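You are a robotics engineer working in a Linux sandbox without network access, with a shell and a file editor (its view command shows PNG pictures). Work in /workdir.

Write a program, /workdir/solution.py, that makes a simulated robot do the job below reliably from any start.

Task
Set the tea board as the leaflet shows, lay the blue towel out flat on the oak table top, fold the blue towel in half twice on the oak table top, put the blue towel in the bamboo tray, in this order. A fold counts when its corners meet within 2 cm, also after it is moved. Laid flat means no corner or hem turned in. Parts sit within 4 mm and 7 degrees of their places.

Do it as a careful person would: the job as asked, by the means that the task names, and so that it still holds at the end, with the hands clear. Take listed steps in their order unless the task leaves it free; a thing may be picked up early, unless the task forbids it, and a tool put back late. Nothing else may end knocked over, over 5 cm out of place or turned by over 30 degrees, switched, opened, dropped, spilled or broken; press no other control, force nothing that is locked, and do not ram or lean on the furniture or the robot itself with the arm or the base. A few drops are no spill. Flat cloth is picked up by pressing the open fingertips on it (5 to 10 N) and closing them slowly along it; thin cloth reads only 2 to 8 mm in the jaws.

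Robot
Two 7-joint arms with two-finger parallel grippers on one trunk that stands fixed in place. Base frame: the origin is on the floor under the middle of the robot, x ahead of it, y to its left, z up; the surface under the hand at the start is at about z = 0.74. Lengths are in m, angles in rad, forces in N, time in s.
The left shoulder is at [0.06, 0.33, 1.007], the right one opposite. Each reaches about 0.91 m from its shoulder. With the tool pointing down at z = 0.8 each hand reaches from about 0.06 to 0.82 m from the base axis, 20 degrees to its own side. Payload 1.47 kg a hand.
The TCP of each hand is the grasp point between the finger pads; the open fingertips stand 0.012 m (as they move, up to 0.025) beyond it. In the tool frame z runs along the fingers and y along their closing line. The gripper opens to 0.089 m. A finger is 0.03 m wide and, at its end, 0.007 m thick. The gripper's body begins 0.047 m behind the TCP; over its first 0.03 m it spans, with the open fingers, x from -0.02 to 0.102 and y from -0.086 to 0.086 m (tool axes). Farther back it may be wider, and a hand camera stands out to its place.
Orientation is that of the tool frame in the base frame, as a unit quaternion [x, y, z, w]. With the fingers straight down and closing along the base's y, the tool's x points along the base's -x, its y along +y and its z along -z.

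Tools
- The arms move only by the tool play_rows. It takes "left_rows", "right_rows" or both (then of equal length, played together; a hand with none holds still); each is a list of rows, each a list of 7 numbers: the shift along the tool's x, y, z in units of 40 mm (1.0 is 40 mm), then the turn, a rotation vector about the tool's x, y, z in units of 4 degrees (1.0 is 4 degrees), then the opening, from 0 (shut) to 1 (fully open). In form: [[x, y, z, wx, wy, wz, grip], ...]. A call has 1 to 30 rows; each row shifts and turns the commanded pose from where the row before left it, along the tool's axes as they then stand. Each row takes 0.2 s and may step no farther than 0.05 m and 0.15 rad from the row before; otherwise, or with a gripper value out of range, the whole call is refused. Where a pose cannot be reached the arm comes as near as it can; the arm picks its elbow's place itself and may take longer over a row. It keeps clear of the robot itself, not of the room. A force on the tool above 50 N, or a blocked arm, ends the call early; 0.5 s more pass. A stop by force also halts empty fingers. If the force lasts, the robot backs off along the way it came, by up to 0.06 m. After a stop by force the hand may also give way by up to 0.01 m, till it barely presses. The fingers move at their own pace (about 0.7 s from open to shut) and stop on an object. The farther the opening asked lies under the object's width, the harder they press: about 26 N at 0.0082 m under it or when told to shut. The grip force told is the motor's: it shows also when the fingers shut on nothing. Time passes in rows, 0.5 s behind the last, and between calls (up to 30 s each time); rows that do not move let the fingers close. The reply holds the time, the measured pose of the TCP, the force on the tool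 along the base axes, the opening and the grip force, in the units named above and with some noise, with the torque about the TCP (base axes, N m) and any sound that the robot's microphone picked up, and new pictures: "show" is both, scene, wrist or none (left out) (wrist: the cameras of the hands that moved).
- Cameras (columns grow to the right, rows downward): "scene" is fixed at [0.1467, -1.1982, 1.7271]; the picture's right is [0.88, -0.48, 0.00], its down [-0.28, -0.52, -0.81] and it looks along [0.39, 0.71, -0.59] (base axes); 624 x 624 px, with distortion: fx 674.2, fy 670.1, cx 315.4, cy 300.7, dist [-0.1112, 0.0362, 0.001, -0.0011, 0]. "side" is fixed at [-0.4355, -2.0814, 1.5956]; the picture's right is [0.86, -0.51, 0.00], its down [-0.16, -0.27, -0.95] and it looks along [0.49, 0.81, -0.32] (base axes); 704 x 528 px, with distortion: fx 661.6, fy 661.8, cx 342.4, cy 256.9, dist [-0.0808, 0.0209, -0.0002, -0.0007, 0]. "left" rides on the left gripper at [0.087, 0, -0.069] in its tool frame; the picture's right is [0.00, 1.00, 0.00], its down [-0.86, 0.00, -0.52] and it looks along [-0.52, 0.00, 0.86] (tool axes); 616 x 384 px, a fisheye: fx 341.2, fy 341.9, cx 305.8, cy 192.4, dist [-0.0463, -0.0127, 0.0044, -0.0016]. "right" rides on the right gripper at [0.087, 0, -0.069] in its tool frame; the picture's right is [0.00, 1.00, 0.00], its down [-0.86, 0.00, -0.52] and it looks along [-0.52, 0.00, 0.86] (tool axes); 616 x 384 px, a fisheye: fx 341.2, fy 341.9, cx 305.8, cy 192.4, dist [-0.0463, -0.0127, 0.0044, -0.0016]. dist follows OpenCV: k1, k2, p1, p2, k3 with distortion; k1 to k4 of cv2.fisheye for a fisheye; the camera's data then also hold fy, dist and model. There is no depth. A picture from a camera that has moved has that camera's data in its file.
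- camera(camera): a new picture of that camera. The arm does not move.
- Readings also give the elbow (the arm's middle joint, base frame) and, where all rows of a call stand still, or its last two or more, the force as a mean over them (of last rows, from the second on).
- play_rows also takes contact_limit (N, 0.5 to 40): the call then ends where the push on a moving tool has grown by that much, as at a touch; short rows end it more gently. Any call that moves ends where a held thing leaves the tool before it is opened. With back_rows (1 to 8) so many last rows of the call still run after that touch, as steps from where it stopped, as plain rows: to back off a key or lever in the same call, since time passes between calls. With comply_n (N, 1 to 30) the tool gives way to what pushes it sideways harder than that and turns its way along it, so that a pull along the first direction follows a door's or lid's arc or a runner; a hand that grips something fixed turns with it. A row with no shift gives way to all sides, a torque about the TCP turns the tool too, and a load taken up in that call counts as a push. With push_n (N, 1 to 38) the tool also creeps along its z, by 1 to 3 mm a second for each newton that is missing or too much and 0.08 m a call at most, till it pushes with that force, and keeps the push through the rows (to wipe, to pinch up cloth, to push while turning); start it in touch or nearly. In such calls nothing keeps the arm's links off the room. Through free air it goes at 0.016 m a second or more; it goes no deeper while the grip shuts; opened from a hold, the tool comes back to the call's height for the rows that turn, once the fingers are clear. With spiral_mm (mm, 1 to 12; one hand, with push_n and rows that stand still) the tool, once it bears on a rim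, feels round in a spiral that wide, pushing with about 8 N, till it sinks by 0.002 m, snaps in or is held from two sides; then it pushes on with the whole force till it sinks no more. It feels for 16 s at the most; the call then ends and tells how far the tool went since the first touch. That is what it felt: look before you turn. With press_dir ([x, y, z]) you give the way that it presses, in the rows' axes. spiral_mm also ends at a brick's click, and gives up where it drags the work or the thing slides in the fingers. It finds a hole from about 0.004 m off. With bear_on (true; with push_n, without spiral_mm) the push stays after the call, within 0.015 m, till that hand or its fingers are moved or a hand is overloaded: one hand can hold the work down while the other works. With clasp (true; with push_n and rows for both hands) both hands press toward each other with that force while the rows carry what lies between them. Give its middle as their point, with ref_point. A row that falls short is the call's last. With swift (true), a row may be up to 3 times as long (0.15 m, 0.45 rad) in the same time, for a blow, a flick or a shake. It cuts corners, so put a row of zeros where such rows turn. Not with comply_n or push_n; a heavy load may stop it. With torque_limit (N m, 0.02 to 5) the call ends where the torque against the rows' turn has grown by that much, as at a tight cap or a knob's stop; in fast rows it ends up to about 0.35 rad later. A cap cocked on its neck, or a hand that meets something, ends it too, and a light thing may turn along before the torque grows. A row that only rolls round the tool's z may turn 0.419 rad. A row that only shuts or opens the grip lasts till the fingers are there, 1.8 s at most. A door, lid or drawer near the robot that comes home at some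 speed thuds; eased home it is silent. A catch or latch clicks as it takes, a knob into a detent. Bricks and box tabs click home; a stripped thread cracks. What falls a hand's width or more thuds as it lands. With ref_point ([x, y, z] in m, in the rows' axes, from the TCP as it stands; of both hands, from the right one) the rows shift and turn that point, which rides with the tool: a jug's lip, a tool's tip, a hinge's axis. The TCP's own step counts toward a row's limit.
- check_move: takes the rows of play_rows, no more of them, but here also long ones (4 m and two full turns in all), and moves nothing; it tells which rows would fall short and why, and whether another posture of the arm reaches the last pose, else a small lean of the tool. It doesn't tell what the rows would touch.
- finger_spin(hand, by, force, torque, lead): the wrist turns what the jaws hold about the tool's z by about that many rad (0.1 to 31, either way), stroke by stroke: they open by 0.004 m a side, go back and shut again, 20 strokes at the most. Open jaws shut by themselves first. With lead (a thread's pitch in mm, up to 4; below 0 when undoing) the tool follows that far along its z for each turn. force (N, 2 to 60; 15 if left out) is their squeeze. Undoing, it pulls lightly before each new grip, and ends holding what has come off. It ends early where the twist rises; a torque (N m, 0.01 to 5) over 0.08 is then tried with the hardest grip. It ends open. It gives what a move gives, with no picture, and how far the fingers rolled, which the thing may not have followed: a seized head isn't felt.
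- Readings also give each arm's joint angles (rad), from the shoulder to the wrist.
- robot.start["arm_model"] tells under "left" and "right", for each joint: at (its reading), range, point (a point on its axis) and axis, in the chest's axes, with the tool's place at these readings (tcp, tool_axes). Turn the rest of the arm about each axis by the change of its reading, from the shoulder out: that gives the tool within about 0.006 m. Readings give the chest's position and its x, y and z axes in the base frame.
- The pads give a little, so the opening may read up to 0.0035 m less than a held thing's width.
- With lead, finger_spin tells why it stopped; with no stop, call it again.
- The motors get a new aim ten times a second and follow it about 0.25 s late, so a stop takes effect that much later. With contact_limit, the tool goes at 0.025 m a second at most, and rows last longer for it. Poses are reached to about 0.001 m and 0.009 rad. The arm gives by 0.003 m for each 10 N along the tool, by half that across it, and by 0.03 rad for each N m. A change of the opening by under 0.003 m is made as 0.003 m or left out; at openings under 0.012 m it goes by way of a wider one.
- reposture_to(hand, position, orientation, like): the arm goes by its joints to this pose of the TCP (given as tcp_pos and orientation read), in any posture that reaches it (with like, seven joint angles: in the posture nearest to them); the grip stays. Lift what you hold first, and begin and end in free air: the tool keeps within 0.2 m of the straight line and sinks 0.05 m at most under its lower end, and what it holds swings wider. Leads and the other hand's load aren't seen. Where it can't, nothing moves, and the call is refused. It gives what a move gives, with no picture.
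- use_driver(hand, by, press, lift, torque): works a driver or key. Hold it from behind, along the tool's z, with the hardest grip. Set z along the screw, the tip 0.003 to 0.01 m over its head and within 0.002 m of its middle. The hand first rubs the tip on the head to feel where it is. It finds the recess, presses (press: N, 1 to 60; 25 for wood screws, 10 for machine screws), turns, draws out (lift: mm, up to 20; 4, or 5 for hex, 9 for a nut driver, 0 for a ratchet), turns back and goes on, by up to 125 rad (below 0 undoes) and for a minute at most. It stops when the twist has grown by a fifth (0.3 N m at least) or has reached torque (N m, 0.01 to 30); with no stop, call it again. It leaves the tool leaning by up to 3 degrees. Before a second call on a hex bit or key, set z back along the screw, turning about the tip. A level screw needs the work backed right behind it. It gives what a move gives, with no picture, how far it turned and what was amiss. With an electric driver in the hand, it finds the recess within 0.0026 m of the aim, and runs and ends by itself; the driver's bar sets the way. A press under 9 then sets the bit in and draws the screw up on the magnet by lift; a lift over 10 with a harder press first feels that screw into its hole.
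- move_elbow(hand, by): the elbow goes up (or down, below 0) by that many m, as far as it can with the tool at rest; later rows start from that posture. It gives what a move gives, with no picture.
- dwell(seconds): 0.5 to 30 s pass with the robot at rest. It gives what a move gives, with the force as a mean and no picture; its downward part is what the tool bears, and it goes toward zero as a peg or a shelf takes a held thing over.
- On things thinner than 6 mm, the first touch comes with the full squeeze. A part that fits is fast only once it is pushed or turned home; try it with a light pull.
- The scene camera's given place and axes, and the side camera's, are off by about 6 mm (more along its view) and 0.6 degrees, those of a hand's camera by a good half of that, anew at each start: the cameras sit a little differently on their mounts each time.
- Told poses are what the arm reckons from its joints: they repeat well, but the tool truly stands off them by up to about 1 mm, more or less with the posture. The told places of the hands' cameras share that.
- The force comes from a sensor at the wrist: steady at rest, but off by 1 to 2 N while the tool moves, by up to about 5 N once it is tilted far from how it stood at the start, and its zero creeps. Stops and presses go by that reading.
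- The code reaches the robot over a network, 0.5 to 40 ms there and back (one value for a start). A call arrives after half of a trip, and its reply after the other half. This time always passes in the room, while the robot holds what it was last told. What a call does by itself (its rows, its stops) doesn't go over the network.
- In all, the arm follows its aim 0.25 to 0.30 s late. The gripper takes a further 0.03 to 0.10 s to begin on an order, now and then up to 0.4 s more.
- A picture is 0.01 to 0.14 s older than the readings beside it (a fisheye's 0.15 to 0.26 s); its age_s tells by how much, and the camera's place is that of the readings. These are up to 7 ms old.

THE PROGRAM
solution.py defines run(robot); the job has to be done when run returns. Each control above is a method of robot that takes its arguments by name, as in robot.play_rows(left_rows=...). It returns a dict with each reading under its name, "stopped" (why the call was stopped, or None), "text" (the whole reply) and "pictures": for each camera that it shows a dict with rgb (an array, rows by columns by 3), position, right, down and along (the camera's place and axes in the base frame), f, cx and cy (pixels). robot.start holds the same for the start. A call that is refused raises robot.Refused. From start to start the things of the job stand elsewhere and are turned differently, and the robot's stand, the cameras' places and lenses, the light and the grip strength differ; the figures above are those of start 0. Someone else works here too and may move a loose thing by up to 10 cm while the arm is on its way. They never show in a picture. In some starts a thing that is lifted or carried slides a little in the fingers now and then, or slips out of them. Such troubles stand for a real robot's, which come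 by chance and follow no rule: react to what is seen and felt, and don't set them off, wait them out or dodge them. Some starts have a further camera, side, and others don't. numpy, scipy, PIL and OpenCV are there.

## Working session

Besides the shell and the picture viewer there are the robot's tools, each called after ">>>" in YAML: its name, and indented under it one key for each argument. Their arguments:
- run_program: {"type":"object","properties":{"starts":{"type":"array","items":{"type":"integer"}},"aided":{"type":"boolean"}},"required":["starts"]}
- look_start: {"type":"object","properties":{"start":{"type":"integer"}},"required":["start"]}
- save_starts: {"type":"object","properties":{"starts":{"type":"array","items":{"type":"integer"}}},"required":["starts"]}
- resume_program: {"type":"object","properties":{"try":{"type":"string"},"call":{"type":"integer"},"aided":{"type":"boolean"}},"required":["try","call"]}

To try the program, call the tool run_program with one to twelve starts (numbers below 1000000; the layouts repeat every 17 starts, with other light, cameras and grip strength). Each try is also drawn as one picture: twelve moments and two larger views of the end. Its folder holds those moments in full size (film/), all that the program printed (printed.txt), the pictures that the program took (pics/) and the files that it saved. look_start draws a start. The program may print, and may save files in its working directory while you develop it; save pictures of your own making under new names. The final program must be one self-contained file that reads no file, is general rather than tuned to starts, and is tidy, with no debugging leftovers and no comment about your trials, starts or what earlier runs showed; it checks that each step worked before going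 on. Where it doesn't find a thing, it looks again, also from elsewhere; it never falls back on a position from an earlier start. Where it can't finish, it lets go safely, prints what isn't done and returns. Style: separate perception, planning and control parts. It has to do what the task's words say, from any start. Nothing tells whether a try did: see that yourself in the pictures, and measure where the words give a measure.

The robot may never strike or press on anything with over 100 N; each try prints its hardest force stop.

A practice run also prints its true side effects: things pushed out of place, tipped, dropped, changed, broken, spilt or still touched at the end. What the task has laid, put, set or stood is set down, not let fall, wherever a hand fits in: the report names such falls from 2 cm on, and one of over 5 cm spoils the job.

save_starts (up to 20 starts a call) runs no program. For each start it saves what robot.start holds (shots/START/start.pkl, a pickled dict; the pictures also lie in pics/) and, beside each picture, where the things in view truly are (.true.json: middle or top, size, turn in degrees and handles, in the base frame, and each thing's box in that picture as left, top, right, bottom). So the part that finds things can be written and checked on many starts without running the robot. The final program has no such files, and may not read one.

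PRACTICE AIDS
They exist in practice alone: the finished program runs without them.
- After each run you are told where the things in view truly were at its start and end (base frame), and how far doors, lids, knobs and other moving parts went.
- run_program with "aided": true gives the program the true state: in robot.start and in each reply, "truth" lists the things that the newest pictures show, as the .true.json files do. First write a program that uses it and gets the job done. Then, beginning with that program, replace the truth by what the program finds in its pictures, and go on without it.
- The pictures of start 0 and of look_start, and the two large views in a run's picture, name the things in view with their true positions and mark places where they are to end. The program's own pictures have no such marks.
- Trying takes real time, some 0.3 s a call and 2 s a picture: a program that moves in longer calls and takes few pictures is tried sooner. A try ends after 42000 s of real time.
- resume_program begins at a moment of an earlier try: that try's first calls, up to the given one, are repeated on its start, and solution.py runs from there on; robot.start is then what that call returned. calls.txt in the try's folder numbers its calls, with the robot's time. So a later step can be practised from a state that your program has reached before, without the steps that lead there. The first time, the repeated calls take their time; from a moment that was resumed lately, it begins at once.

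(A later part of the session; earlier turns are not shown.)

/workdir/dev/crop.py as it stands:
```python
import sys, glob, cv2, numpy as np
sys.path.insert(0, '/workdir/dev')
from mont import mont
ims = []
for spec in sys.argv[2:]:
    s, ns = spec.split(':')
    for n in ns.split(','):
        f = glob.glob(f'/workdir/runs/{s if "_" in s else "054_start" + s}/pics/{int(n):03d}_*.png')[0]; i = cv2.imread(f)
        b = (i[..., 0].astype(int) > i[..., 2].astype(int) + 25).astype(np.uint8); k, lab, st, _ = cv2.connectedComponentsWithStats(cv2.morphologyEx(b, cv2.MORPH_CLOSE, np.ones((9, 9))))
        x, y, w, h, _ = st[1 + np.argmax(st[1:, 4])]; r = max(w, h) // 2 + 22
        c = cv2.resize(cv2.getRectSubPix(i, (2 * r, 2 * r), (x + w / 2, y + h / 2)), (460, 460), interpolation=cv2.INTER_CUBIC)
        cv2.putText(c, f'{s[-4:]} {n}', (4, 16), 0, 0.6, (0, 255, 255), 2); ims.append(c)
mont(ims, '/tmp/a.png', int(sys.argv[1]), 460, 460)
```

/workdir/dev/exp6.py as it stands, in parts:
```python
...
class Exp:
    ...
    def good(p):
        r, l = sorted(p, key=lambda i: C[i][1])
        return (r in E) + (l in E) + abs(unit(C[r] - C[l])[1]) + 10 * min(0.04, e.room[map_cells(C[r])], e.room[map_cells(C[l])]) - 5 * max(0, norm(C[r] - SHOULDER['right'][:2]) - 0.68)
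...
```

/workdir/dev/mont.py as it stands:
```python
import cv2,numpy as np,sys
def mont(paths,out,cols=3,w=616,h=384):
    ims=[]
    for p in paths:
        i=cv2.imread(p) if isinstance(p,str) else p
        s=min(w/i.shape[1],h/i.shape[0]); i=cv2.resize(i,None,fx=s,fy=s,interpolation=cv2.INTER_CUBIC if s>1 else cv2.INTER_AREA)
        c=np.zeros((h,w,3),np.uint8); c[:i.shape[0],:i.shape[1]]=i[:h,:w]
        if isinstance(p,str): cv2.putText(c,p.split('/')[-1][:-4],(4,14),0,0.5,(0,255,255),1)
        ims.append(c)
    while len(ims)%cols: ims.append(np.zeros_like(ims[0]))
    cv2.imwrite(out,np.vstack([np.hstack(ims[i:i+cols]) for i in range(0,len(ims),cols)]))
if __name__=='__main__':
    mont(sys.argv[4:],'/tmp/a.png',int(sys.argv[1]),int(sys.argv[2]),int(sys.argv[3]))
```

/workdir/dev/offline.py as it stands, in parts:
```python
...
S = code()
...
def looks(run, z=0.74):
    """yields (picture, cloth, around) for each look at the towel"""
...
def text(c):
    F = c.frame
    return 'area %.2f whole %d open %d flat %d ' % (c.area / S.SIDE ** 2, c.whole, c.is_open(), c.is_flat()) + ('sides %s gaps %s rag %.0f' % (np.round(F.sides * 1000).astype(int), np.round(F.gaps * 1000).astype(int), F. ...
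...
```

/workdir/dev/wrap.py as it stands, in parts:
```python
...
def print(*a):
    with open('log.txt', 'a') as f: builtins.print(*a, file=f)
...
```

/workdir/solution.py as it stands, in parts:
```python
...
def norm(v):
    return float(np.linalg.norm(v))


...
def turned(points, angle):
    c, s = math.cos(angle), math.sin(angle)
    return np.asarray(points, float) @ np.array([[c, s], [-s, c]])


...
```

>>> run_program:
  starts: [5013,5014,5015,5016,5017,5018,5019,5020,5021,5022,5023,5024]

```text
start 5013: the program ran to its end; ended at 1410 s after 660 calls; force stops 0; side effects: none; picture: runs/056_start5013/film.png
truly, at the start (base frame, m): tea board middle [0.592, -0.279, 0.748], turned -88.0 degrees; clay teapot middle [0.395, -0.436, 0.772], turned 129.0 degrees; tea infuser middle [0.325, -0.276, 0.759], turned 35.0 degrees; teapot lid middle [0.358, -0.023, 0.756], turned 6.0 degrees; tea cup middle [0.341, -0.115, 0.76], turned -56.0 degrees; tea cup middle [0.59, -0.079, 0.76], turned 81.0 degrees; tea cup middle [0.413, -0.254, 0.76], turned -78.0 degrees; tea cup middle [0.45, -0.08, 0.76], turned 1.0 degrees; blue towel middle [0.551, 0.09, 0.758], its own corners [[0.573, 0.152, 0.746], [0.592, 0.028, 0.741], [0.542, 0.055, 0.744], [0.515, 0.208, 0.741]], 27% lying open; oak table top top [0.615, 0.01, 0.74], turned -90.0 degrees; cloth tray top [0.43, 0.36, 0.745], turned -90.0 degrees; bamboo tray middle [0.43, 0.36, 0.751], turned -90.0 degrees; tea set leaflet middle [0.827, -0.268, 0.873], turned -90.0 degrees
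truly, at the end (base frame, m): tea board middle [0.592, -0.279, 0.748], turned -88.0 degrees; clay teapot middle [0.588, -0.211, 0.784], turned -89.0 degrees; tea infuser middle [0.588, -0.213, 0.799], turned 31.0 degrees; teapot lid middle [0.588, -0.213, 0.827], turned 6.0 degrees; tea cup middle [0.556, -0.302, 0.772], turned -66.0 degrees; tea cup middle [0.629, -0.3, 0.772], turned 84.0 degrees; tea cup middle [0.632, -0.366, 0.772], turned -78.0 degrees; tea cup middle [0.559, -0.369, 0.772], turned 3.0 degrees; blue towel middle [0.429, 0.359, 0.749], its own corners [[0.362, 0.284, 0.749], [0.365, 0.287, 0.746], [0.364, 0.285, 0.753], [0.363, 0.283, 0.751]], 27% lying open; oak table top top [0.615, 0.01, 0.74], turned -90.0 degrees; cloth tray top [0.43, 0.36, 0.745], turned -90.0 degrees; bamboo tray middle [0.43, 0.36, 0.751], turned -90.0 degrees
The tea board is set.
The towel lies flat.
The second fold did not come out right.
The towel lies flat.
The towel lies folded in the tray.

start 5014: the program ran to its end; ended at 1553 s after 735 calls; force stops 0; side effects: none; picture: runs/056_start5014/film.png
truly, at the start (base frame, m): tea board middle [0.601, -0.299, 0.748], turned -91.0 degrees; clay teapot middle [0.429, -0.442, 0.772], turned -179.0 degrees; tea infuser middle [0.359, -0.297, 0.759], turned -109.0 degrees; teapot lid middle [0.455, -0.211, 0.756], turned 17.0 degrees; tea cup middle [0.366, -0.148, 0.76], turned -59.0 degrees; tea cup middle [0.488, -0.098, 0.76], turned -105.0 degrees; tea cup middle [0.454, -0.314, 0.76], turned -105.0 degrees; tea cup middle [0.351, 0.048, 0.76], turned -32.0 degrees; blue towel middle [0.533, 0.026, 0.759], its own corners [[0.552, 0.078, 0.741], [0.563, -0.041, 0.741],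 [0.552, -0.003, 0.798], [0.514, 0.154, 0.741]], 24% lying open; oak table top top [0.615, -0.04, 0.74], turned -90.0 degrees; cloth tray top [0.43, 0.31, 0.745], turned -90.0 degrees; bamboo tray middle [0.43, 0.31, 0.751], turned -90.0 degrees; tea set leaflet middle [0.814, -0.295, 0.873], turned -94.0 degrees
truly, at the end (base frame, m): tea board middle [0.601, -0.299, 0.748], turned -91.0 degrees; clay teapot middle [0.602, -0.231, 0.784], turned -92.0 degrees; tea infuser middle [0.603, -0.232, 0.799], turned -111.0 degrees; teapot lid middle [0.603, -0.232, 0.827], turned 17.0 degrees; tea cup middle [0.564, -0.32, 0.772], turned -59.0 degrees; tea cup middle [0.635, -0.388, 0.772], turned -105.0 degrees; tea cup middle [0.637, -0.322, 0.772], turned -104.0 degrees; tea cup middle [0.564, -0.388, 0.772], turned -33.0 degrees; blue towel middle [0.428, 0.313, 0.75], its own corners [[0.363, 0.235, 0.749], [0.359, 0.25, 0.752], [0.363, 0.247, 0.746], [0.365, 0.248, 0.761]], 27% lying open; oak table top top [0.615, -0.04, 0.74], turned -90.0 degrees; cloth tray top [0.43, 0.315, 0.745], turned -90.0 degrees; bamboo tray middle [0.43, 0.315, 0.751], turned -90.0 degrees
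The tea board is set.
The towel lies flat.
The second fold did not come out right.
The towel lies flat.
Putting it in the tray did not come out right.
The towel lies flat.
The second fold did not come out right.
The towel lies flat.
Putting it in the tray did not come out right.
The towel lies flat.
The towel lies folded in the tray.

start 5015: the program ran to its end; ended at 1864 s after 829 calls; force stops 0; side effects: none; picture: runs/056_start5015/film.png
truly, at the start (base frame, m): tea board middle [0.66, -0.407, 0.748], turned -89.0 degrees; clay teapot middle [0.502, -0.495, 0.772], turned 179.0 degrees; tea infuser middle [0.403, -0.421, 0.759], turned -100.0 degrees; teapot lid middle [0.495, -0.362, 0.756], turned -91.0 degrees; tea cup middle [0.496, -0.182, 0.76], turned 107.0 degrees; tea cup middle [0.408, -0.296, 0.76], turned 3.0 degrees; tea cup middle [0.609, -0.19, 0.76], turned 135.0 degrees; tea cup middle [0.499, -0.28, 0.76], turned -60.0 degrees; blue towel middle [0.584, -0.027, 0.759], its own corners [[0.627, 0.016, 0.748], [0.61, -0.097, 0.741], [0.575, -0.031, 0.787], [0.605, 0.104, 0.741]], 29% lying open; oak table top top [0.665, -0.09, 0.74], turned -90.0 degrees; cloth tray top [0.48, 0.26, 0.745], turned -90.0 degrees; bamboo tray middle [0.48, 0.26, 0.751], turned -90.0 degrees
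truly, at the end (base frame, m): tea board middle [0.66, -0.408, 0.748], turned -89.0 degrees; clay teapot middle [0.659, -0.34, 0.784], turned -91.0 degrees; tea infuser middle [0.66, -0.34, 0.799], turned -98.0 degrees; teapot lid middle [0.661, -0.34, 0.827], turned -92.0 degrees; tea cup middle [0.624, -0.431, 0.772], turned 107.0 degrees; tea cup middle [0.625, -0.496, 0.772], turned 4.0 degrees; tea cup middle [0.697, -0.428, 0.772], turned 135.0 degrees; tea cup middle [0.698, -0.495, 0.772], turned -65.0 degrees; blue towel middle [0.479, 0.261, 0.75], its own corners [[0.411, 0.191, 0.753], [0.428, 0.204, 0.75], [0.411, 0.189, 0.747], [0.414, 0.19, 0.746]], 26% lying open; oak table top top [0.665, -0.09, 0.74], turned -90.0 degrees; cloth tray top [0.48, 0.26, 0.745], turned -90.0 degrees; bamboo tray middle [0.48, 0.26, 0.751], turned -90.0 degrees
The tea board is set.
The towel lies flat.
The first fold did not come out right.
The towel lies flat.
The second fold did not come out right.
The towel lies flat.
The second fold did not come out right.
The towel lies flat.
The towel lies folded in the tray.

start 5016: the program ran to its end; ended at 405 s after 217 calls; force stops 0; side effects: none; picture: runs/056_start5016/film.png
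truly, at the start (base frame, m): tea board middle [0.586, -0.259, 0.748], turned -88.0 degrees; clay teapot middle [0.46, -0.466, 0.772], turned 97.0 degrees; tea infuser middle [0.346, -0.331, 0.759], turned -95.0 degrees; teapot lid middle [0.444, -0.339, 0.756], turned -156.0 degrees; tea cup middle [0.362, -0.011, 0.76], turned 138.0 degrees; tea cup middle [0.393, -0.112, 0.76], turned -116.0 degrees; tea cup middle [0.362, -0.211, 0.76], turned 48.0 degrees; tea cup middle [0.447, -0.191, 0.76], turned -73.0 degrees; blue towel middle [0.537, 0.049, 0.759], its own corners [[0.562, 0.103, 0.744], [0.569, -0.014, 0.741], [0.537, 0.038, 0.794], [0.508, 0.179, 0.741]], 26% lying open; oak table top top [0.615, -0.04, 0.74], turned -90.0 degrees; cloth tray top [0.43, 0.31, 0.745], turned -90.0 degrees; bamboo tray middle [0.43, 0.31, 0.751], turned -90.0 degrees
truly, at the end (base frame, m): tea board middle [0.586, -0.26, 0.748], turned -89.0 degrees; clay teapot middle [0.584, -0.191, 0.784], turned -89.0 degrees; tea infuser middle [0.586, -0.192, 0.799], turned -95.0 degrees; teapot lid middle [0.586, -0.192, 0.827], turned -156.0 degrees; tea cup middle [0.55, -0.284, 0.772], turned 118.0 degrees; tea cup middle [0.551, -0.349, 0.772], turned -115.0 degrees; tea cup middle [0.623, -0.281, 0.772], turned 45.0 degrees; tea cup middle [0.623, -0.347, 0.772], turned -73.0 degrees; blue towel middle [0.429, 0.306, 0.749], its own corners [[0.36, 0.235, 0.753], [0.365, 0.238, 0.746], [0.363, 0.237, 0.748], [0.359, 0.231, 0.752]], 27% lying open; oak table top top [0.615, -0.04, 0.74], turned -90.0 degrees; cloth tray top [0.43, 0.31, 0.745], turned -90.0 degrees; bamboo tray middle [0.43, 0.31, 0.751], turned -90.0 degrees
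The tea board is set.
The towel lies flat.
The towel lies folded in the tray.

start 5017: the program ran to its end; ended at 424 s after 232 calls; force stops 0; side effects: none; picture: runs/056_start5017/film.png
truly, at the start (base frame, m): tea board middle [0.482, -0.299, 0.748], turned -89.0 degrees; clay teapot middle [0.297, -0.469, 0.772], turned -54.0 degrees; tea infuser middle [0.273, -0.253, 0.759], turned -122.0 degrees; teapot lid middle [0.305, -0.344, 0.756], turned -88.0 degrees; tea cup middle [0.198, -0.107, 0.76], turned -62.0 degrees; tea cup middle [0.443, -0.119, 0.76], turned 63.0 degrees; tea cup middle [0.278, -0.062, 0.76], turned 103.0 degrees; tea cup middle [0.342, -0.154, 0.76], turned -90.0 degrees; blue towel middle [0.38, 0.051, 0.759], its own corners [[0.415, 0.106, 0.749], [0.419, -0.016, 0.741], [0.364, -0.002, 0.757], [0.368, 0.187, 0.741]], 29% lying open; oak table top top [0.515, -0.04, 0.74], turned -90.0 degrees; cloth tray top [0.33, 0.31, 0.745], turned -90.0 degrees; bamboo tray middle [0.33, 0.31, 0.751], turned -90.0 degrees; tea set leaflet middle [0.707, -0.315, 0.873], turned -94.0 degrees
truly, at the end (base frame, m): tea board middle [0.482, -0.299, 0.748], turned -89.0 degrees; clay teapot middle [0.48, -0.231, 0.784], turned -88.0 degrees; tea infuser middle [0.48, -0.23, 0.799], turned -126.0 degrees; teapot lid middle [0.479, -0.23, 0.827], turned -92.0 degrees; tea cup middle [0.447, -0.321, 0.772], turned -86.0 degrees; tea cup middle [0.52, -0.387, 0.772], turned 63.0 degrees; tea cup middle [0.447, -0.388, 0.772], turned 100.0 degrees; tea cup middle [0.519, -0.32, 0.772], turned -90.0 degrees; blue towel middle [0.329, 0.308, 0.749], its own corners [[0.267, 0.24, 0.764], [0.265, 0.239, 0.746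], [0.259, 0.237, 0.747], [0.266, 0.238, 0.764]], 26% lying open; oak table top top [0.515, -0.04, 0.74], turned -90.0 degrees; cloth tray top [0.33, 0.31, 0.745], turned -90.0 degrees; bamboo tray middle [0.33, 0.31, 0.751], turned -90.0 degrees; tea set leaflet middle [0.707, -0.315, 0.873], turned -94.0 degrees
The tea board is set.
The towel lies flat.
The towel lies folded in the tray.

start 5018: the program ran to its end; ended at 807 s after 406 calls; force stops 0; side effects: none; picture: runs/056_start5018/film.png
truly, at the start (base frame, m): tea board middle [0.496, -0.084, 0.748], turned -96.0 degrees; clay teapot middle [0.285, -0.304, 0.772], turned 166.0 degrees; tea infuser middle [0.239, -0.102, 0.759], turned -87.0 degrees; teapot lid middle [0.353, -0.17, 0.756], turned -90.0 degrees; tea cup middle [0.267, 0.137, 0.76], turned 170.0 degrees; tea cup middle [0.346, 0.078, 0.76], turned -9.0 degrees; tea cup middle [0.355, -0.008, 0.76], turned -114.0 degrees; tea cup middle [0.318, -0.087, 0.76], turned 75.0 degrees; blue towel middle [0.342, 0.173, 0.758], its own corners [[0.382, 0.219, 0.743], [0.368, 0.099, 0.741], [0.351, 0.193, 0.782], [0.334, 0.307, 0.741]], 24% lying open; oak table top top [0.515, 0.11, 0.74], turned -90.0 degrees; cloth tray top [0.33, 0.46, 0.745], turned -90.0 degrees; bamboo tray middle [0.33, 0.46, 0.751], turned -90.0 degrees; tea set leaflet middle [0.704, -0.134, 0.873], turned -90.0 degrees
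truly, at the end (base frame, m): tea board middle [0.496, -0.084, 0.748], turned -96.0 degrees; clay teapot middle [0.502, -0.017, 0.784], turned -97.0 degrees; tea infuser middle [0.504, -0.017, 0.799], turned -84.0 degrees; teapot lid middle [0.504, -0.017, 0.827], turned -90.0 degrees; tea cup middle [0.451, -0.169, 0.772], turned -170.0 degrees; tea cup middle [0.458, -0.102, 0.772], turned 82.0 degrees; tea cup middle [0.529, -0.11, 0.772], turned -113.0 degrees; tea cup middle [0.524, -0.175, 0.772], turned 75.0 degrees; blue towel middle [0.33, 0.458, 0.749], its own corners [[0.262, 0.388, 0.759], [0.263, 0.385, 0.755], [0.264, 0.384, 0.75], [0.266, 0.388, 0.748]], 26% lying open; oak table top top [0.515, 0.11, 0.74], turned -90.0 degrees; cloth tray top [0.33, 0.46, 0.745], turned -90.0 degrees; bamboo tray middle [0.33, 0.46, 0.751], turned -90.0 degrees; tea set leaflet middle [0.704, -0.134, 0.873], turned -90.0 degrees
The tea board is set.
The towel lies flat.
The second fold did not come out right.
The towel lies flat.
The towel lies folded in the tray.

start 5019: the program ran to its end; ended at 522 s after 266 calls; force stops 0; side effects: none; picture: runs/056_start5019/film.png
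truly, at the start (base frame, m): tea board middle [0.55, -0.218, 0.748], turned -85.0 degrees; clay teapot middle [0.38, -0.404, 0.772], turned -16.0 degrees; tea infuser middle [0.306, -0.269, 0.759], turned -91.0 degrees; teapot lid middle [0.391, -0.273, 0.756], turned -101.0 degrees; tea cup middle [0.283, -0.054, 0.76], turned -82.0 degrees; tea cup middle [0.386, -0.04, 0.76], turned 117.0 degrees; tea cup middle [0.307, -0.181, 0.76], turned -143.0 degrees; tea cup middle [0.391, -0.184, 0.76], turned -125.0 degrees; blue towel middle [0.441, 0.11, 0.759], its own corners [[0.48, 0.161, 0.741], [0.463, 0.041, 0.741], [0.437, 0.128, 0.787], [0.421, 0.226, 0.741]], 26% lying open; oak table top top [0.565, 0.01, 0.74], turned -90.0 degrees; cloth tray top [0.38, 0.36, 0.745], turned -90.0 degrees; bamboo tray middle [0.38, 0.36, 0.751], turned -90.0 degrees
truly, at the end (base frame, m): tea board middle [0.55, -0.218, 0.748], turned -85.0 degrees; clay teapot middle [0.543, -0.151, 0.784], turned -84.0 degrees; tea infuser middle [0.544, -0.151, 0.799], turned -94.0 degrees; teapot lid middle [0.544, -0.151, 0.827], turned -101.0 degrees; tea cup middle [0.517, -0.243, 0.772], turned -101.0 degrees; tea cup middle [0.587, -0.237, 0.772], turned 116.0 degrees; tea cup middle [0.522, -0.309, 0.772], turned -144.0 degrees; tea cup middle [0.594, -0.303, 0.772], turned -125.0 degrees; blue towel middle [0.379, 0.358, 0.749], its own corners [[0.314, 0.288, 0.759], [0.316, 0.288, 0.746], [0.312, 0.285, 0.747], [0.313, 0.284, 0.759]], 26% lying open; oak table top top [0.565, 0.01, 0.74], turned -90.0 degrees; cloth tray top [0.38, 0.36, 0.745], turned -90.0 degrees; bamboo tray middle [0.38, 0.36, 0.751], turned -90.0 degrees
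The tea board is set.
The towel lies flat.
The towel lies folded in the tray.

start 5020: the program ran to its end; ended at 444 s after 246 calls; force stops 0; side effects: none; picture: runs/056_start5020/film.png
truly, at the start (base frame, m): tea board middle [0.508, -0.208, 0.748], turned -89.0 degrees; clay teapot middle [0.331, -0.415, 0.772], turned -112.0 degrees; tea infuser middle [0.248, -0.252, 0.759], turned -52.0 degrees; teapot lid middle [0.305, -0.147, 0.756], turned 81.0 degrees; tea cup middle [0.213, -0.045, 0.76], turned 28.0 degrees; tea cup middle [0.328, -0.036, 0.76], turned -83.0 degrees; tea cup middle [0.35, -0.261, 0.76], turned -89.0 degrees; tea cup middle [0.427, -0.02, 0.76], turned -134.0 degrees; blue towel middle [0.429, 0.145, 0.757], its own corners [[0.466, 0.195, 0.745], [0.459, 0.072, 0.741], [0.281, 0.133, 0.741], [0.445, 0.275, 0.741]], 34% lying open; oak table top top [0.515, 0.06, 0.74], turned -90.0 degrees; cloth tray top [0.33, 0.41, 0.745], turned -90.0 degrees; tea set leaflet middle [0.714, -0.14, 0.873], turned -89.0 degrees; bamboo tray middle [0.33, 0.41, 0.751], turned -90.0 degrees
truly, at the end (base frame, m): tea board middle [0.508, -0.208, 0.748], turned -89.0 degrees; clay teapot middle [0.506, -0.14, 0.784], turned -88.0 degrees; tea infuser middle [0.506, -0.14, 0.799], turned -52.0 degrees; teapot lid middle [0.506, -0.14, 0.827], turned 80.0 degrees; tea cup middle [0.473, -0.231, 0.772], turned -1.0 degrees; tea cup middle [0.474, -0.296, 0.772], turned -83.0 degrees; tea cup middle [0.545, -0.296, 0.772], turned -91.0 degrees; tea cup middle [0.544, -0.228, 0.772], turned -135.0 degrees; blue towel middle [0.33, 0.41, 0.749], its own corners [[0.261, 0.342, 0.754], [0.265, 0.341, 0.746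], [0.259, 0.338, 0.747], [0.262, 0.336, 0.754]], 26% lying open; oak table top top [0.515, 0.06, 0.74], turned -90.0 degrees; cloth tray top [0.329, 0.414, 0.745], turned -89.0 degrees; bamboo tray middle [0.329, 0.414, 0.751], turned -89.0 degrees
The tea board is set.
The towel lies flat.
The towel lies folded in the tray.

start 5021: the program ran to its end; ended at 1066 s after 514 calls; force stops 0; side effects: none; picture: runs/056_start5021/film.png
truly, at the start (base frame, m): tea board middle [0.535, -0.269, 0.748], turned 91.0 degrees; clay teapot middle [0.315, -0.418, 0.772], turned -168.0 degrees; tea infuser middle [0.376, -0.283, 0.759], turned 47.0 degrees; teapot lid middle [0.391, -0.182, 0.756], turned -98.0 degrees; tea cup middle [0.277, -0.049, 0.76], turned -72.0 degrees; tea cup middle [0.38, -0.037, 0.76], turned -3.0 degrees; tea cup middle [0.302, -0.176, 0.76], turned 57.0 degrees; tea cup middle [0.517, -0.053, 0.76], turned 80.0 degrees; blue towel middle [0.374, 0.089, 0.758], its own corners [[0.405, 0.137, 0.741], [0.406, 0.011, 0.741], [0.419, 0.077, 0.781], [0.359, 0.21, 0.741]], 24% lying open; oak table top top [0.565, 0.01, 0.74], turned -90.0 degrees; cloth tray top [0.38, 0.36, 0.745], turned -90.0 degrees; tea set leaflet middle [0.766, -0.218, 0.873], turned -88.0 degrees; bamboo tray middle [0.38, 0.36, 0.751], turned -90.0 degrees
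truly, at the end (base frame, m): tea board middle [0.535, -0.269, 0.748], turned 91.0 degrees; clay teapot middle [0.537, -0.338, 0.784], turned 92.0 degrees; tea infuser middle [0.536, -0.338, 0.799], turned 49.0 degrees; teapot lid middle [0.536, -0.338, 0.827], turned -99.0 degrees; tea cup middle [0.498, -0.183, 0.772], turned -73.0 degrees; tea cup middle [0.569, -0.18, 0.772], turned -4.0 degrees; tea cup middle [0.499, -0.249, 0.772], turned 57.0 degrees; tea cup middle [0.569, -0.247, 0.772], turned 80.0 degrees; blue towel middle [0.378, 0.357, 0.75], its own corners [[0.31, 0.287, 0.754], [0.344, 0.312, 0.754], [0.309, 0.282, 0.752], [0.316, 0.287, 0.746]], 27% lying open; oak table top top [0.565, 0.01, 0.74], turned -90.0 degrees; cloth tray top [0.38, 0.36, 0.745], turned -90.0 degrees; bamboo tray middle [0.38, 0.36, 0.751], turned -90.0 degrees
The tea board is set.
The towel lies flat.
The second fold did not come out right.
The towel lies flat.
The towel lies folded in the tray.

start 5022: the program ran to its end; ended at 2063 s after 939 calls; force stops 0; side effects: none; picture: runs/056_start5022/film.png
truly, at the start (base frame, m): tea board middle [0.548, -0.185, 0.748], turned 84.0 degrees; clay teapot middle [0.433, -0.428, 0.772], turned -95.0 degrees; tea infuser middle [0.282, -0.295, 0.759], turned -90.0 degrees; teapot lid middle [0.404, -0.273, 0.756], turned -83.0 degrees; tea cup middle [0.297, -0.121, 0.76], turned 78.0 degrees; tea cup middle [0.393, -0.166, 0.76], turned -152.0 degrees; tea cup middle [0.397, -0.062, 0.76], turned 172.0 degrees; tea cup middle [0.299, -0.034, 0.76], turned -117.0 degrees; blue towel middle [0.482, 0.111, 0.76], its own corners [[0.505, 0.163, 0.748], [0.51, 0.045, 0.741], [0.487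, 0.119, 0.788], [0.483, 0.235, 0.741]], 24% lying open; oak table top top [0.565, 0.01, 0.74], turned -90.0 degrees; cloth tray top [0.38, 0.36, 0.745], turned -90.0 degrees; bamboo tray middle [0.38, 0.36, 0.751], turned -90.0 degrees; tea set leaflet middle [0.766, -0.234, 0.873], turned -90.0 degrees
truly, at the end (base frame, m): tea board middle [0.558, -0.195, 0.748], turned 81.0 degrees; clay teapot middle [0.548, -0.263, 0.784], turned 82.0 degrees; tea infuser middle [0.546, -0.263, 0.799], turned -90.0 degrees; teapot lid middle [0.546, -0.263, 0.827], turned -86.0 degrees; tea cup middle [0.535, -0.103, 0.772], turned 77.0 degrees; tea cup middle [0.597, -0.179, 0.772], turned -153.0 degrees; tea cup middle [0.607, -0.114, 0.772], turned 169.0 degrees; tea cup middle [0.525, -0.168, 0.772], turned -120.0 degrees; blue towel middle [0.374, 0.356, 0.75], its own corners [[0.302, 0.299, 0.758], [0.301, 0.31, 0.756], [0.301, 0.28, 0.748], [0.32, 0.299, 0.748]], 27% lying open; oak table top top [0.565, 0.01, 0.74], turned -90.0 degrees; cloth tray top [0.38, 0.36, 0.745], turned -90.0 degrees; bamboo tray middle [0.38, 0.36, 0.751], turned -90.0 degrees
The tea board is set.
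The towel lies flat.
The first fold did not come out right.
The towel lies flat.
The first fold did not come out right.
The towel lies flat.
The second fold did not come out right.
The towel lies flat.
The second fold did not come out right.
The towel lies flat.
The towel lies folded in the tray.

start 5023: the program ran to its end; ended at 629 s after 317 calls; force stops 0; side effects: none; picture: runs/056_start5023/film.png
truly, at the start (base frame, m): tea board middle [0.548, -0.4, 0.748], turned 90.0 degrees; clay teapot middle [0.337, -0.476, 0.772], turned -87.0 degrees; tea infuser middle [0.294, -0.276, 0.759], turned -92.0 degrees; teapot lid middle [0.437, -0.595, 0.756], turned 72.0 degrees; tea cup middle [0.452, -0.138, 0.76], turned -83.0 degrees; tea cup middle [0.377, -0.126, 0.76], turned -66.0 degrees; tea cup middle [0.299, -0.184, 0.76], turned 99.0 degrees; tea cup middle [0.402, -0.312, 0.76], turned 42.0 degrees; blue towel middle [0.433, 0.002, 0.76], its own corners [[0.466, 0.054, 0.746], [0.467, -0.063, 0.741], [0.454, -0.002, 0.799], [0.426, 0.123, 0.742]], 24% lying open; oak table top top [0.565, -0.09, 0.74], turned -90.0 degrees; cloth tray top [0.38, 0.26, 0.745], turned -90.0 degrees; bamboo tray middle [0.38, 0.26, 0.751], turned -90.0 degrees
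truly, at the end (base frame, m): tea board middle [0.548, -0.4, 0.748], turned 90.0 degrees; clay teapot middle [0.548, -0.468, 0.784], turned 89.0 degrees; tea infuser middle [0.549, -0.469, 0.799], turned -90.0 degrees; teapot lid middle [0.549, -0.469, 0.827], turned 71.0 degrees; tea cup middle [0.584, -0.311, 0.772], turned -82.0 degrees; tea cup middle [0.512, -0.379, 0.772], turned -66.0 degrees; tea cup middle [0.512, -0.313, 0.772], turned 98.0 degrees; tea cup middle [0.583, -0.378, 0.772], turned 42.0 degrees; blue towel middle [0.378, 0.257, 0.749], its own corners [[0.307, 0.187, 0.753], [0.309, 0.192, 0.755], [0.307, 0.192, 0.749], [0.305, 0.189, 0.753]], 27% lying open; oak table top top [0.565, -0.09, 0.74], turned -90.0 degrees; cloth tray top [0.38, 0.26, 0.745], turned -90.0 degrees; bamboo tray middle [0.38, 0.26, 0.751], turned -90.0 degrees; tea set leaflet middle [0.748, -0.289, 0.873], turned -91.0 degrees
The tea board is set.
The towel lies flat.
The towel lies folded in the tray.

start 5024: the program ran to its end; ended at 425 s after 226 calls; force stops 0; side effects: none; picture: runs/056_start5024/film.png
truly, at the start (base frame, m): tea board middle [0.527, -0.21, 0.748], turned 91.0 degrees; clay teapot middle [0.302, -0.382, 0.772], turned -122.0 degrees; tea infuser middle [0.276, -0.227, 0.759], turned -69.0 degrees; teapot lid middle [0.371, -0.246, 0.756], turned 93.0 degrees; tea cup middle [0.48, 0.006, 0.76], turned 49.0 degrees; tea cup middle [0.397, -0.083, 0.76], turned -171.0 degrees; tea cup middle [0.316, 0.069, 0.76], turned -101.0 degrees; tea cup middle [0.318, -0.096, 0.76], turned 136.0 degrees; blue towel middle [0.421, 0.157, 0.758], its own corners [[0.467, 0.205, 0.741], [0.452, 0.084, 0.741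], [0.404, 0.15, 0.781], [0.41, 0.29, 0.741]], 28% lying open; oak table top top [0.565, 0.06, 0.74], turned -90.0 degrees; cloth tray top [0.38, 0.41, 0.745], turned -90.0 degrees; bamboo tray middle [0.38, 0.41, 0.751], turned -90.0 degrees; tea set leaflet middle [0.743, -0.18, 0.873], turned -93.0 degrees
truly, at the end (base frame, m): tea board middle [0.527, -0.21, 0.748], turned 91.0 degrees; clay teapot middle [0.529, -0.278, 0.784], turned 90.0 degrees; tea infuser middle [0.53, -0.278, 0.799], turned -65.0 degrees; teapot lid middle [0.529, -0.278, 0.827], turned 93.0 degrees; tea cup middle [0.562, -0.12, 0.772], turned 48.0 degrees; tea cup middle [0.563, -0.187, 0.772], turned -171.0 degrees; tea cup middle [0.491, -0.122, 0.772], turned -101.0 degrees; tea cup middle [0.492, -0.188, 0.772], turned 137.0 degrees; blue towel middle [0.378, 0.406, 0.749], its own corners [[0.308, 0.337, 0.746], [0.308, 0.338, 0.748], [0.308, 0.335, 0.752], [0.306, 0.338, 0.753]], 27% lying open; oak table top top [0.565, 0.06, 0.74], turned -90.0 degrees; cloth tray top [0.38, 0.41, 0.745], turned -90.0 degrees; bamboo tray middle [0.38, 0.41, 0.751], turned -90.0 degrees
The tea board is set.
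The towel lies flat.
The towel lies folded in the tray.
```

```bash
cd /workdir; cmp solution.py old/final_B.py && echo same; cat > /tmp/d.py <<'E'
import numpy as np
C = {5013: [[0.362, 0.284, 0.749], [0.365, 0.287, 0.746], [0.364, 0.285, 0.753], [0.363, 0.283, 0.751]],
5014: [[0.363, 0.235, 0.749], [0.359, 0.25, 0.752], [0.363, 0.247, 0.746], [0.365, 0.248, 0.761]],
5015: [[0.411, 0.191, 0.753], [0.428, 0.204, 0.75], [0.411, 0.189, 0.747], [0.414, 0.19, 0.746]],
5016: [[0.36, 0.235, 0.753], [0.365, 0.238, 0.746], [0.363, 0.237, 0.748], [0.359, 0.231, 0.752]],
5017: [[0.267, 0.24, 0.764], [0.265, 0.239, 0.746], [0.259, 0.237, 0.747], [0.266, 0.238, 0.764]],
5018: [[0.262, 0.388, 0.759], [0.263, 0.385, 0.755], [0.264, 0.384, 0.75], [0.266, 0.388, 0.748]],
5019: [[0.314, 0.288, 0.759], [0.316, 0.288, 0.746], [0.312, 0.285, 0.747], [0.313, 0.284, 0.759]],
5020: [[0.261, 0.342, 0.754], [0.265, 0.341, 0.746], [0.259, 0.338, 0.747], [0.262, 0.336, 0.754]],
5021: [[0.31, 0.287, 0.754], [0.344, 0.312, 0.754], [0.309, 0.282, 0.752], [0.316, 0.287, 0.746]],
5022: [[0.302, 0.299, 0.758], [0.301, 0.31, 0.756], [0.301, 0.28, 0.748], [0.32, 0.299, 0.748]],
5023: [[0.307, 0.187, 0.753], [0.309, 0.192, 0.755], [0.307, 0.192, 0.749], [0.305, 0.189, 0.753]],
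5024: [[0.308, 0.337, 0.746], [0.308, 0.338, 0.748], [0.308, 0.335, 0.752], [0.306, 0.338, 0.753]]}
T = {5013: [(.592,-.279,-88),(.588,-.211,-89),(.588,-.213),(.588,-.213),(.556,-.302),(.629,-.3),(.632,-.366),(.559,-.369)],
5014: [(.601,-.299,-91),(.602,-.231,-92),(.603,-.232),(.603,-.232),(.564,-.32),(.635,-.388),(.637,-.322),(.564,-.388)],
5015: [(.66,-.408,-89),(.659,-.34,-91),(.66,-.34),(.661,-.34),(.624,-.431),(.625,-.496),(.697,-.428),(.698,-.495)],
5016: [(.586,-.26,-89),(.584,-.191,-89),(.586,-.192),(.586,-.192),(.55,-.284),(.551,-.349),(.623,-.281),(.623,-.347)],
5017: [(.482,-.299,-89),(.48,-.231,-88),(.48,-.23),(.479,-.23),(.447,-.321),(.52,-.387),(.447,-.388),(.519,-.32)],
5018: [(.496,-.084,-96),(.502,-.017,-97),(.504,-.017),(.504,-.017),(.451,-.169),(.458,-.102),(.529,-.11),(.524,-.175)],
5019: [(.55,-.218,-85),(.543,-.151,-84),(.544,-.151),(.544,-.151),(.517,-.243),(.587,-.237),(.522,-.309),(.594,-.303)],
5020: [(.508,-.208,-89),(.506,-.14,-88),(.506,-.14),(.506,-.14),(.473,-.231),(.474,-.296),(.545,-.296),(.544,-.228)],
5021: [(.535,-.269,91),(.537,-.338,92),(.536,-.338),(.536,-.338),(.498,-.183),(.569,-.18),(.499,-.249),(.569,-.247)],
5022: [(.558,-.195,81),(.548,-.263,82),(.546,-.263),(.546,-.263),(.535,-.103),(.597,-.179),(.607,-.114),(.525,-.168)],
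5023: [(.548,-.4,90),(.548,-.468,89),(.549,-.469),(.549,-.469),(.584,-.311),(.512,-.379),(.512,-.313),(.583,-.378)],
5024: [(.527,-.21,91),(.529,-.278,90),(.53,-.278),(.529,-.278),(.562,-.12),(.563,-.187),(.491,-.122),(.492,-.188)]}
import sys; sys.path.insert(0, '/workdir/dev')
from offline import S
print(S.POT_SEAT, S.CUP_SEATS)
for s, c in C.items():
    c = np.array(c); d = c[:, None] - c; t = T[s]; b = np.array(t[0][:2]); y = np.radians(t[0][2])
    L = [S.turned(np.array(p[:2]) - b, -y) for p in t[1:]]
    e = [np.linalg.norm(l - np.array(S.POT_SEAT)[:2]) for l in L[:3]] + [min(np.linalg.norm(l - np.array(q)[:2]) for q in S.CUP_SEATS) for l in L[3:]]
    print(s, 'D3 %.1f plan %.1f' % (1000 * np.linalg.norm(d, axis=-1).max(), 1000 * np.linalg.norm(d[..., :2], axis=-1).max()), 'tea mm', np.round(1000 * np.array(e), 1), 'pot turn', t[1][2] - t[0][2])
E
python3 /tmp/d.py; ls -l --time-style=full-iso runs/056*/calls.txt | awk '{print $7, $9}' | cut -c1-8,19-
```

```text
same
[-0.0685  0.    ] [[ 0.0225 -0.0364]
 [ 0.0225  0.0364]
 [ 0.089  -0.0364]
 [ 0.089   0.0364]]
5013 D3 7.3 plan 4.5 tea mm [1.7 2.9 2.9 0.9 0.3 0.9 0.3] pot turn -1
5014 D3 17.8 plan 15.5 tea mm [0.5 1.7 1.7 0.9 1.  0.1 1.1] pot turn -1
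5015 D3 22.9 plan 22.7 tea mm [0.5 1.3 2.2 0.1 1.6 1.9 1.4] pot turn -2
5016 D3 11.0 plan 9.2 tea mm [1.  1.3 1.3 0.9 0.6 0.9 1.7] pot turn 0
5017 D3 19.0 plan 8.5 tea mm [0.9 1.  1.9 1.5 0.4 0.6 0.9] pot turn 1
5018 D3 11.7 plan 4.5 tea mm [1.6 1.4 1.4 0.6 0.8 0.9 1.7] pot turn -1
5019 D3 13.9 plan 5.0 tea mm [1.6 1.2 1.2 1.4 1.2 1.  0.5] pot turn 1
5020 D3 9.9 plan 6.7 tea mm [0.9 0.9 0.9 1.  1.8 1.  2. ] pot turn 1
5021 D3 46.1 plan 46.1 tea mm [1.  0.5 0.5 2.5 1.  2.  2.3] pot turn 1
5022 D3 31.0 plan 30.0 tea mm [0.8 1.3 1.3 1.9 0.7 1.5 1.1] pot turn 1
5023 D3 6.4 plan 5.4 tea mm [0.5 1.1 1.1 0.4 1.6 2.  1.5] pot turn -1
5024 D3 7.3 plan 3.6 tea mm [0.9 1.9 0.9 0.4 0.1 2.  1.8] pot turn -1
00:00:00 runs/056_start5013/calls.txt
00:00:00 runs/056_start5014/calls.txt
00:00:00 runs/056_start5015/calls.txt
00:00:00 runs/056_start5016/calls.txt
00:00:00 runs/056_start5017/calls.txt
00:00:00 runs/056_start5018/calls.txt
00:00:00 runs/056_start5019/calls.txt
00:00:00 runs/056_start5020/calls.txt
00:00:00 runs/056_start5021/calls.txt
00:00:00 runs/056_start5022/calls.txt
00:00:00 runs/056_start5023/calls.txt
00:00:00 runs/056_start5024/calls.txt
```

```bash
cd /workdir
cat > /tmp/z.py <<'E'
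import sys; sys.path.insert(0, '/workdir/dev')
from offline import *
from sol import *
import pickle
for s in sys.argv[1:]:
    rows = []
    for f, c, around in looks('056_start' + s):
        if c is None or not c.whole: continue
        rows.append((int(os.path.basename(f).split('_')[0]), text(c)))
    pickle.dump(rows, open(f'/tmp/rows{s}.pkl', 'wb'))
    print(s); [print('  ', n, t.replace('whole 1 ', '')) for n, t in rows[-6:]]
E
(python3 /tmp/z.py 5022 > /tmp/u1.txt 2>&1) & (python3 /tmp/z.py 5021 5015 > /tmp/u2.txt 2>&1); wait; cat /tmp/u2.txt /tmp/u1.txt
for s in 5015 5021 5022; do ls runs/056_start$s/pics | grep png | sort -n | tail -7 | tr '\n' ' '; echo; done
```

```text
5021
   498 area 0.97 open 1 flat 0 sides [282 290 292 297] gaps [2 7 2 2] rag 8
   518 area 0.98 open 1 flat 1 sides [295 288 294 285] gaps [1 4 5 2] rag 6
   531 area 0.52 open 0 flat 0 sides [145 310 149 296] gaps [2 1 5 2] rag 5
   533 area 0.52 open 0 flat 0 sides [145 310 148 296] gaps [2 0 5 2] rag 5
   543 area 0.26 open 0 flat 0 sides [146 155 152 146] gaps [1 3 4 5] rag 3
   562 area 0.24 open 0 flat 0 sides [135 150 135 152] gaps [2 4 3 0] rag 3
5015
   833 area 0.99 open 1 flat 0 sides [298 284 291 298] gaps [14  4  1  4] rag 10
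   840 area 1.00 open 1 flat 0 sides [295 286 295 298] gaps [11  3  3  5] rag 8
   853 area 0.50 open 0 flat 0 sides [147 305 147 277] gaps [4 1 2 2] rag 7
   855 area 0.50 open 0 flat 0 sides [147 303 147 278] gaps [4 0 2 2] rag 6
   866 area 0.25 open 0 flat 0 sides [151 158 148 134] gaps [1 6 3 3] rag 8
   884 area 0.24 open 0 flat 0 sides [135 152 140 151] gaps [4 2 4 1] rag 3
5022
   934 area 0.97 open 0 flat 0 sides [289 286 294 288] gaps [ 2 27  1  6] rag 19
   954 area 0.98 open 1 flat 0 sides [292 290 293 290] gaps [ 3 12  1  3] rag 8
   967 area 0.52 open 0 flat 0 sides [307 143 300 150] gaps [6 6 1 1] rag 6
   969 area 0.52 open 0 flat 0 sides [144 299 149 308] gaps [7 1 1 5] rag 6
   980 area 0.25 open 0 flat 0 sides [142 145 146 150] gaps [4 5 2 4] rag 3
   999 area 0.26 open 0 flat 0 sides [149 160 148 146] gaps [6 2 1 3] rag 6
840_right.png 843_right.png 853_right.png 855_right.png 866_right.png 876_left.png 884_right.png 
518_right.png 521_right.png 531_right.png 533_right.png 543_right.png 553_left.png 562_right.png 
954_right.png 957_right.png 967_right.png 969_right.png 980_right.png 991_left.png 999_right.png 
```

View /workdir/runs/056_start5022/film.png

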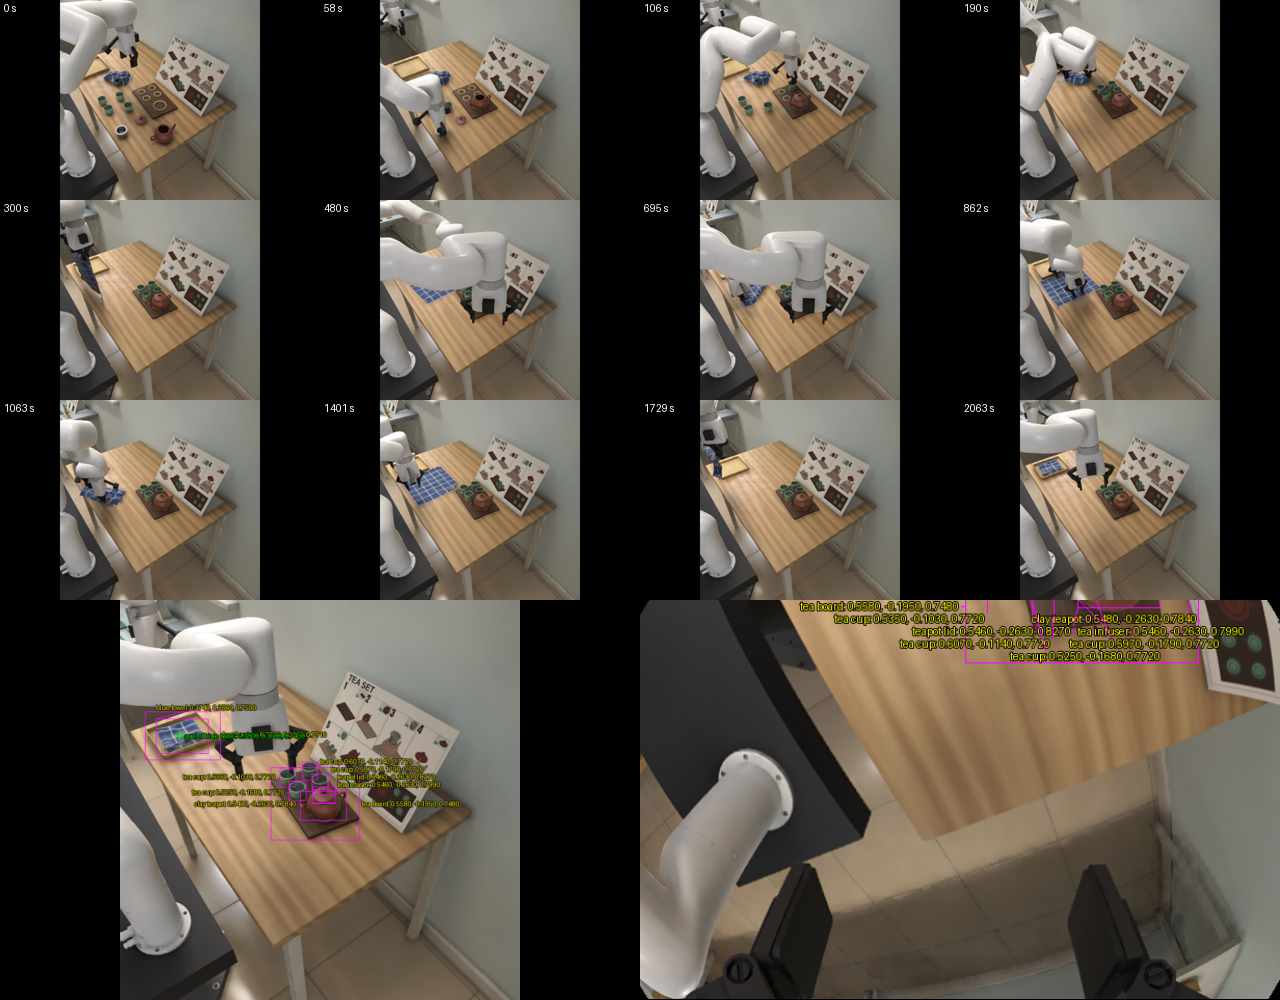

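```bash
cd /workdir; python3 dev/crop.py 4 056_start5015:840,855,866,884 056_start5021:518,533,543,562 056_start5022:954,969,980,999; cp /tmp/a.png /tmp/fail.png
args=""; for s in 5013 5014 5016 5017 5018 5019 5020 5023 5024; do n=$(ls runs/056_start$s/pics | grep right.png | sort -n | tail -2 | cut -d_ -f1 | tr '\n' ',' | sed 's/,$//'); args="$args 056_start$s:$n"; done; python3 dev/crop.py 6 $args; python3 -c "
import cv2; i = cv2.imread('/tmp/a.png'); cv2.imwrite('/tmp/good.png', cv2.resize(i, None, fx=0.7, fy=0.7, interpolation=cv2.INTER_AREA))"
```

```text
(no output)
```

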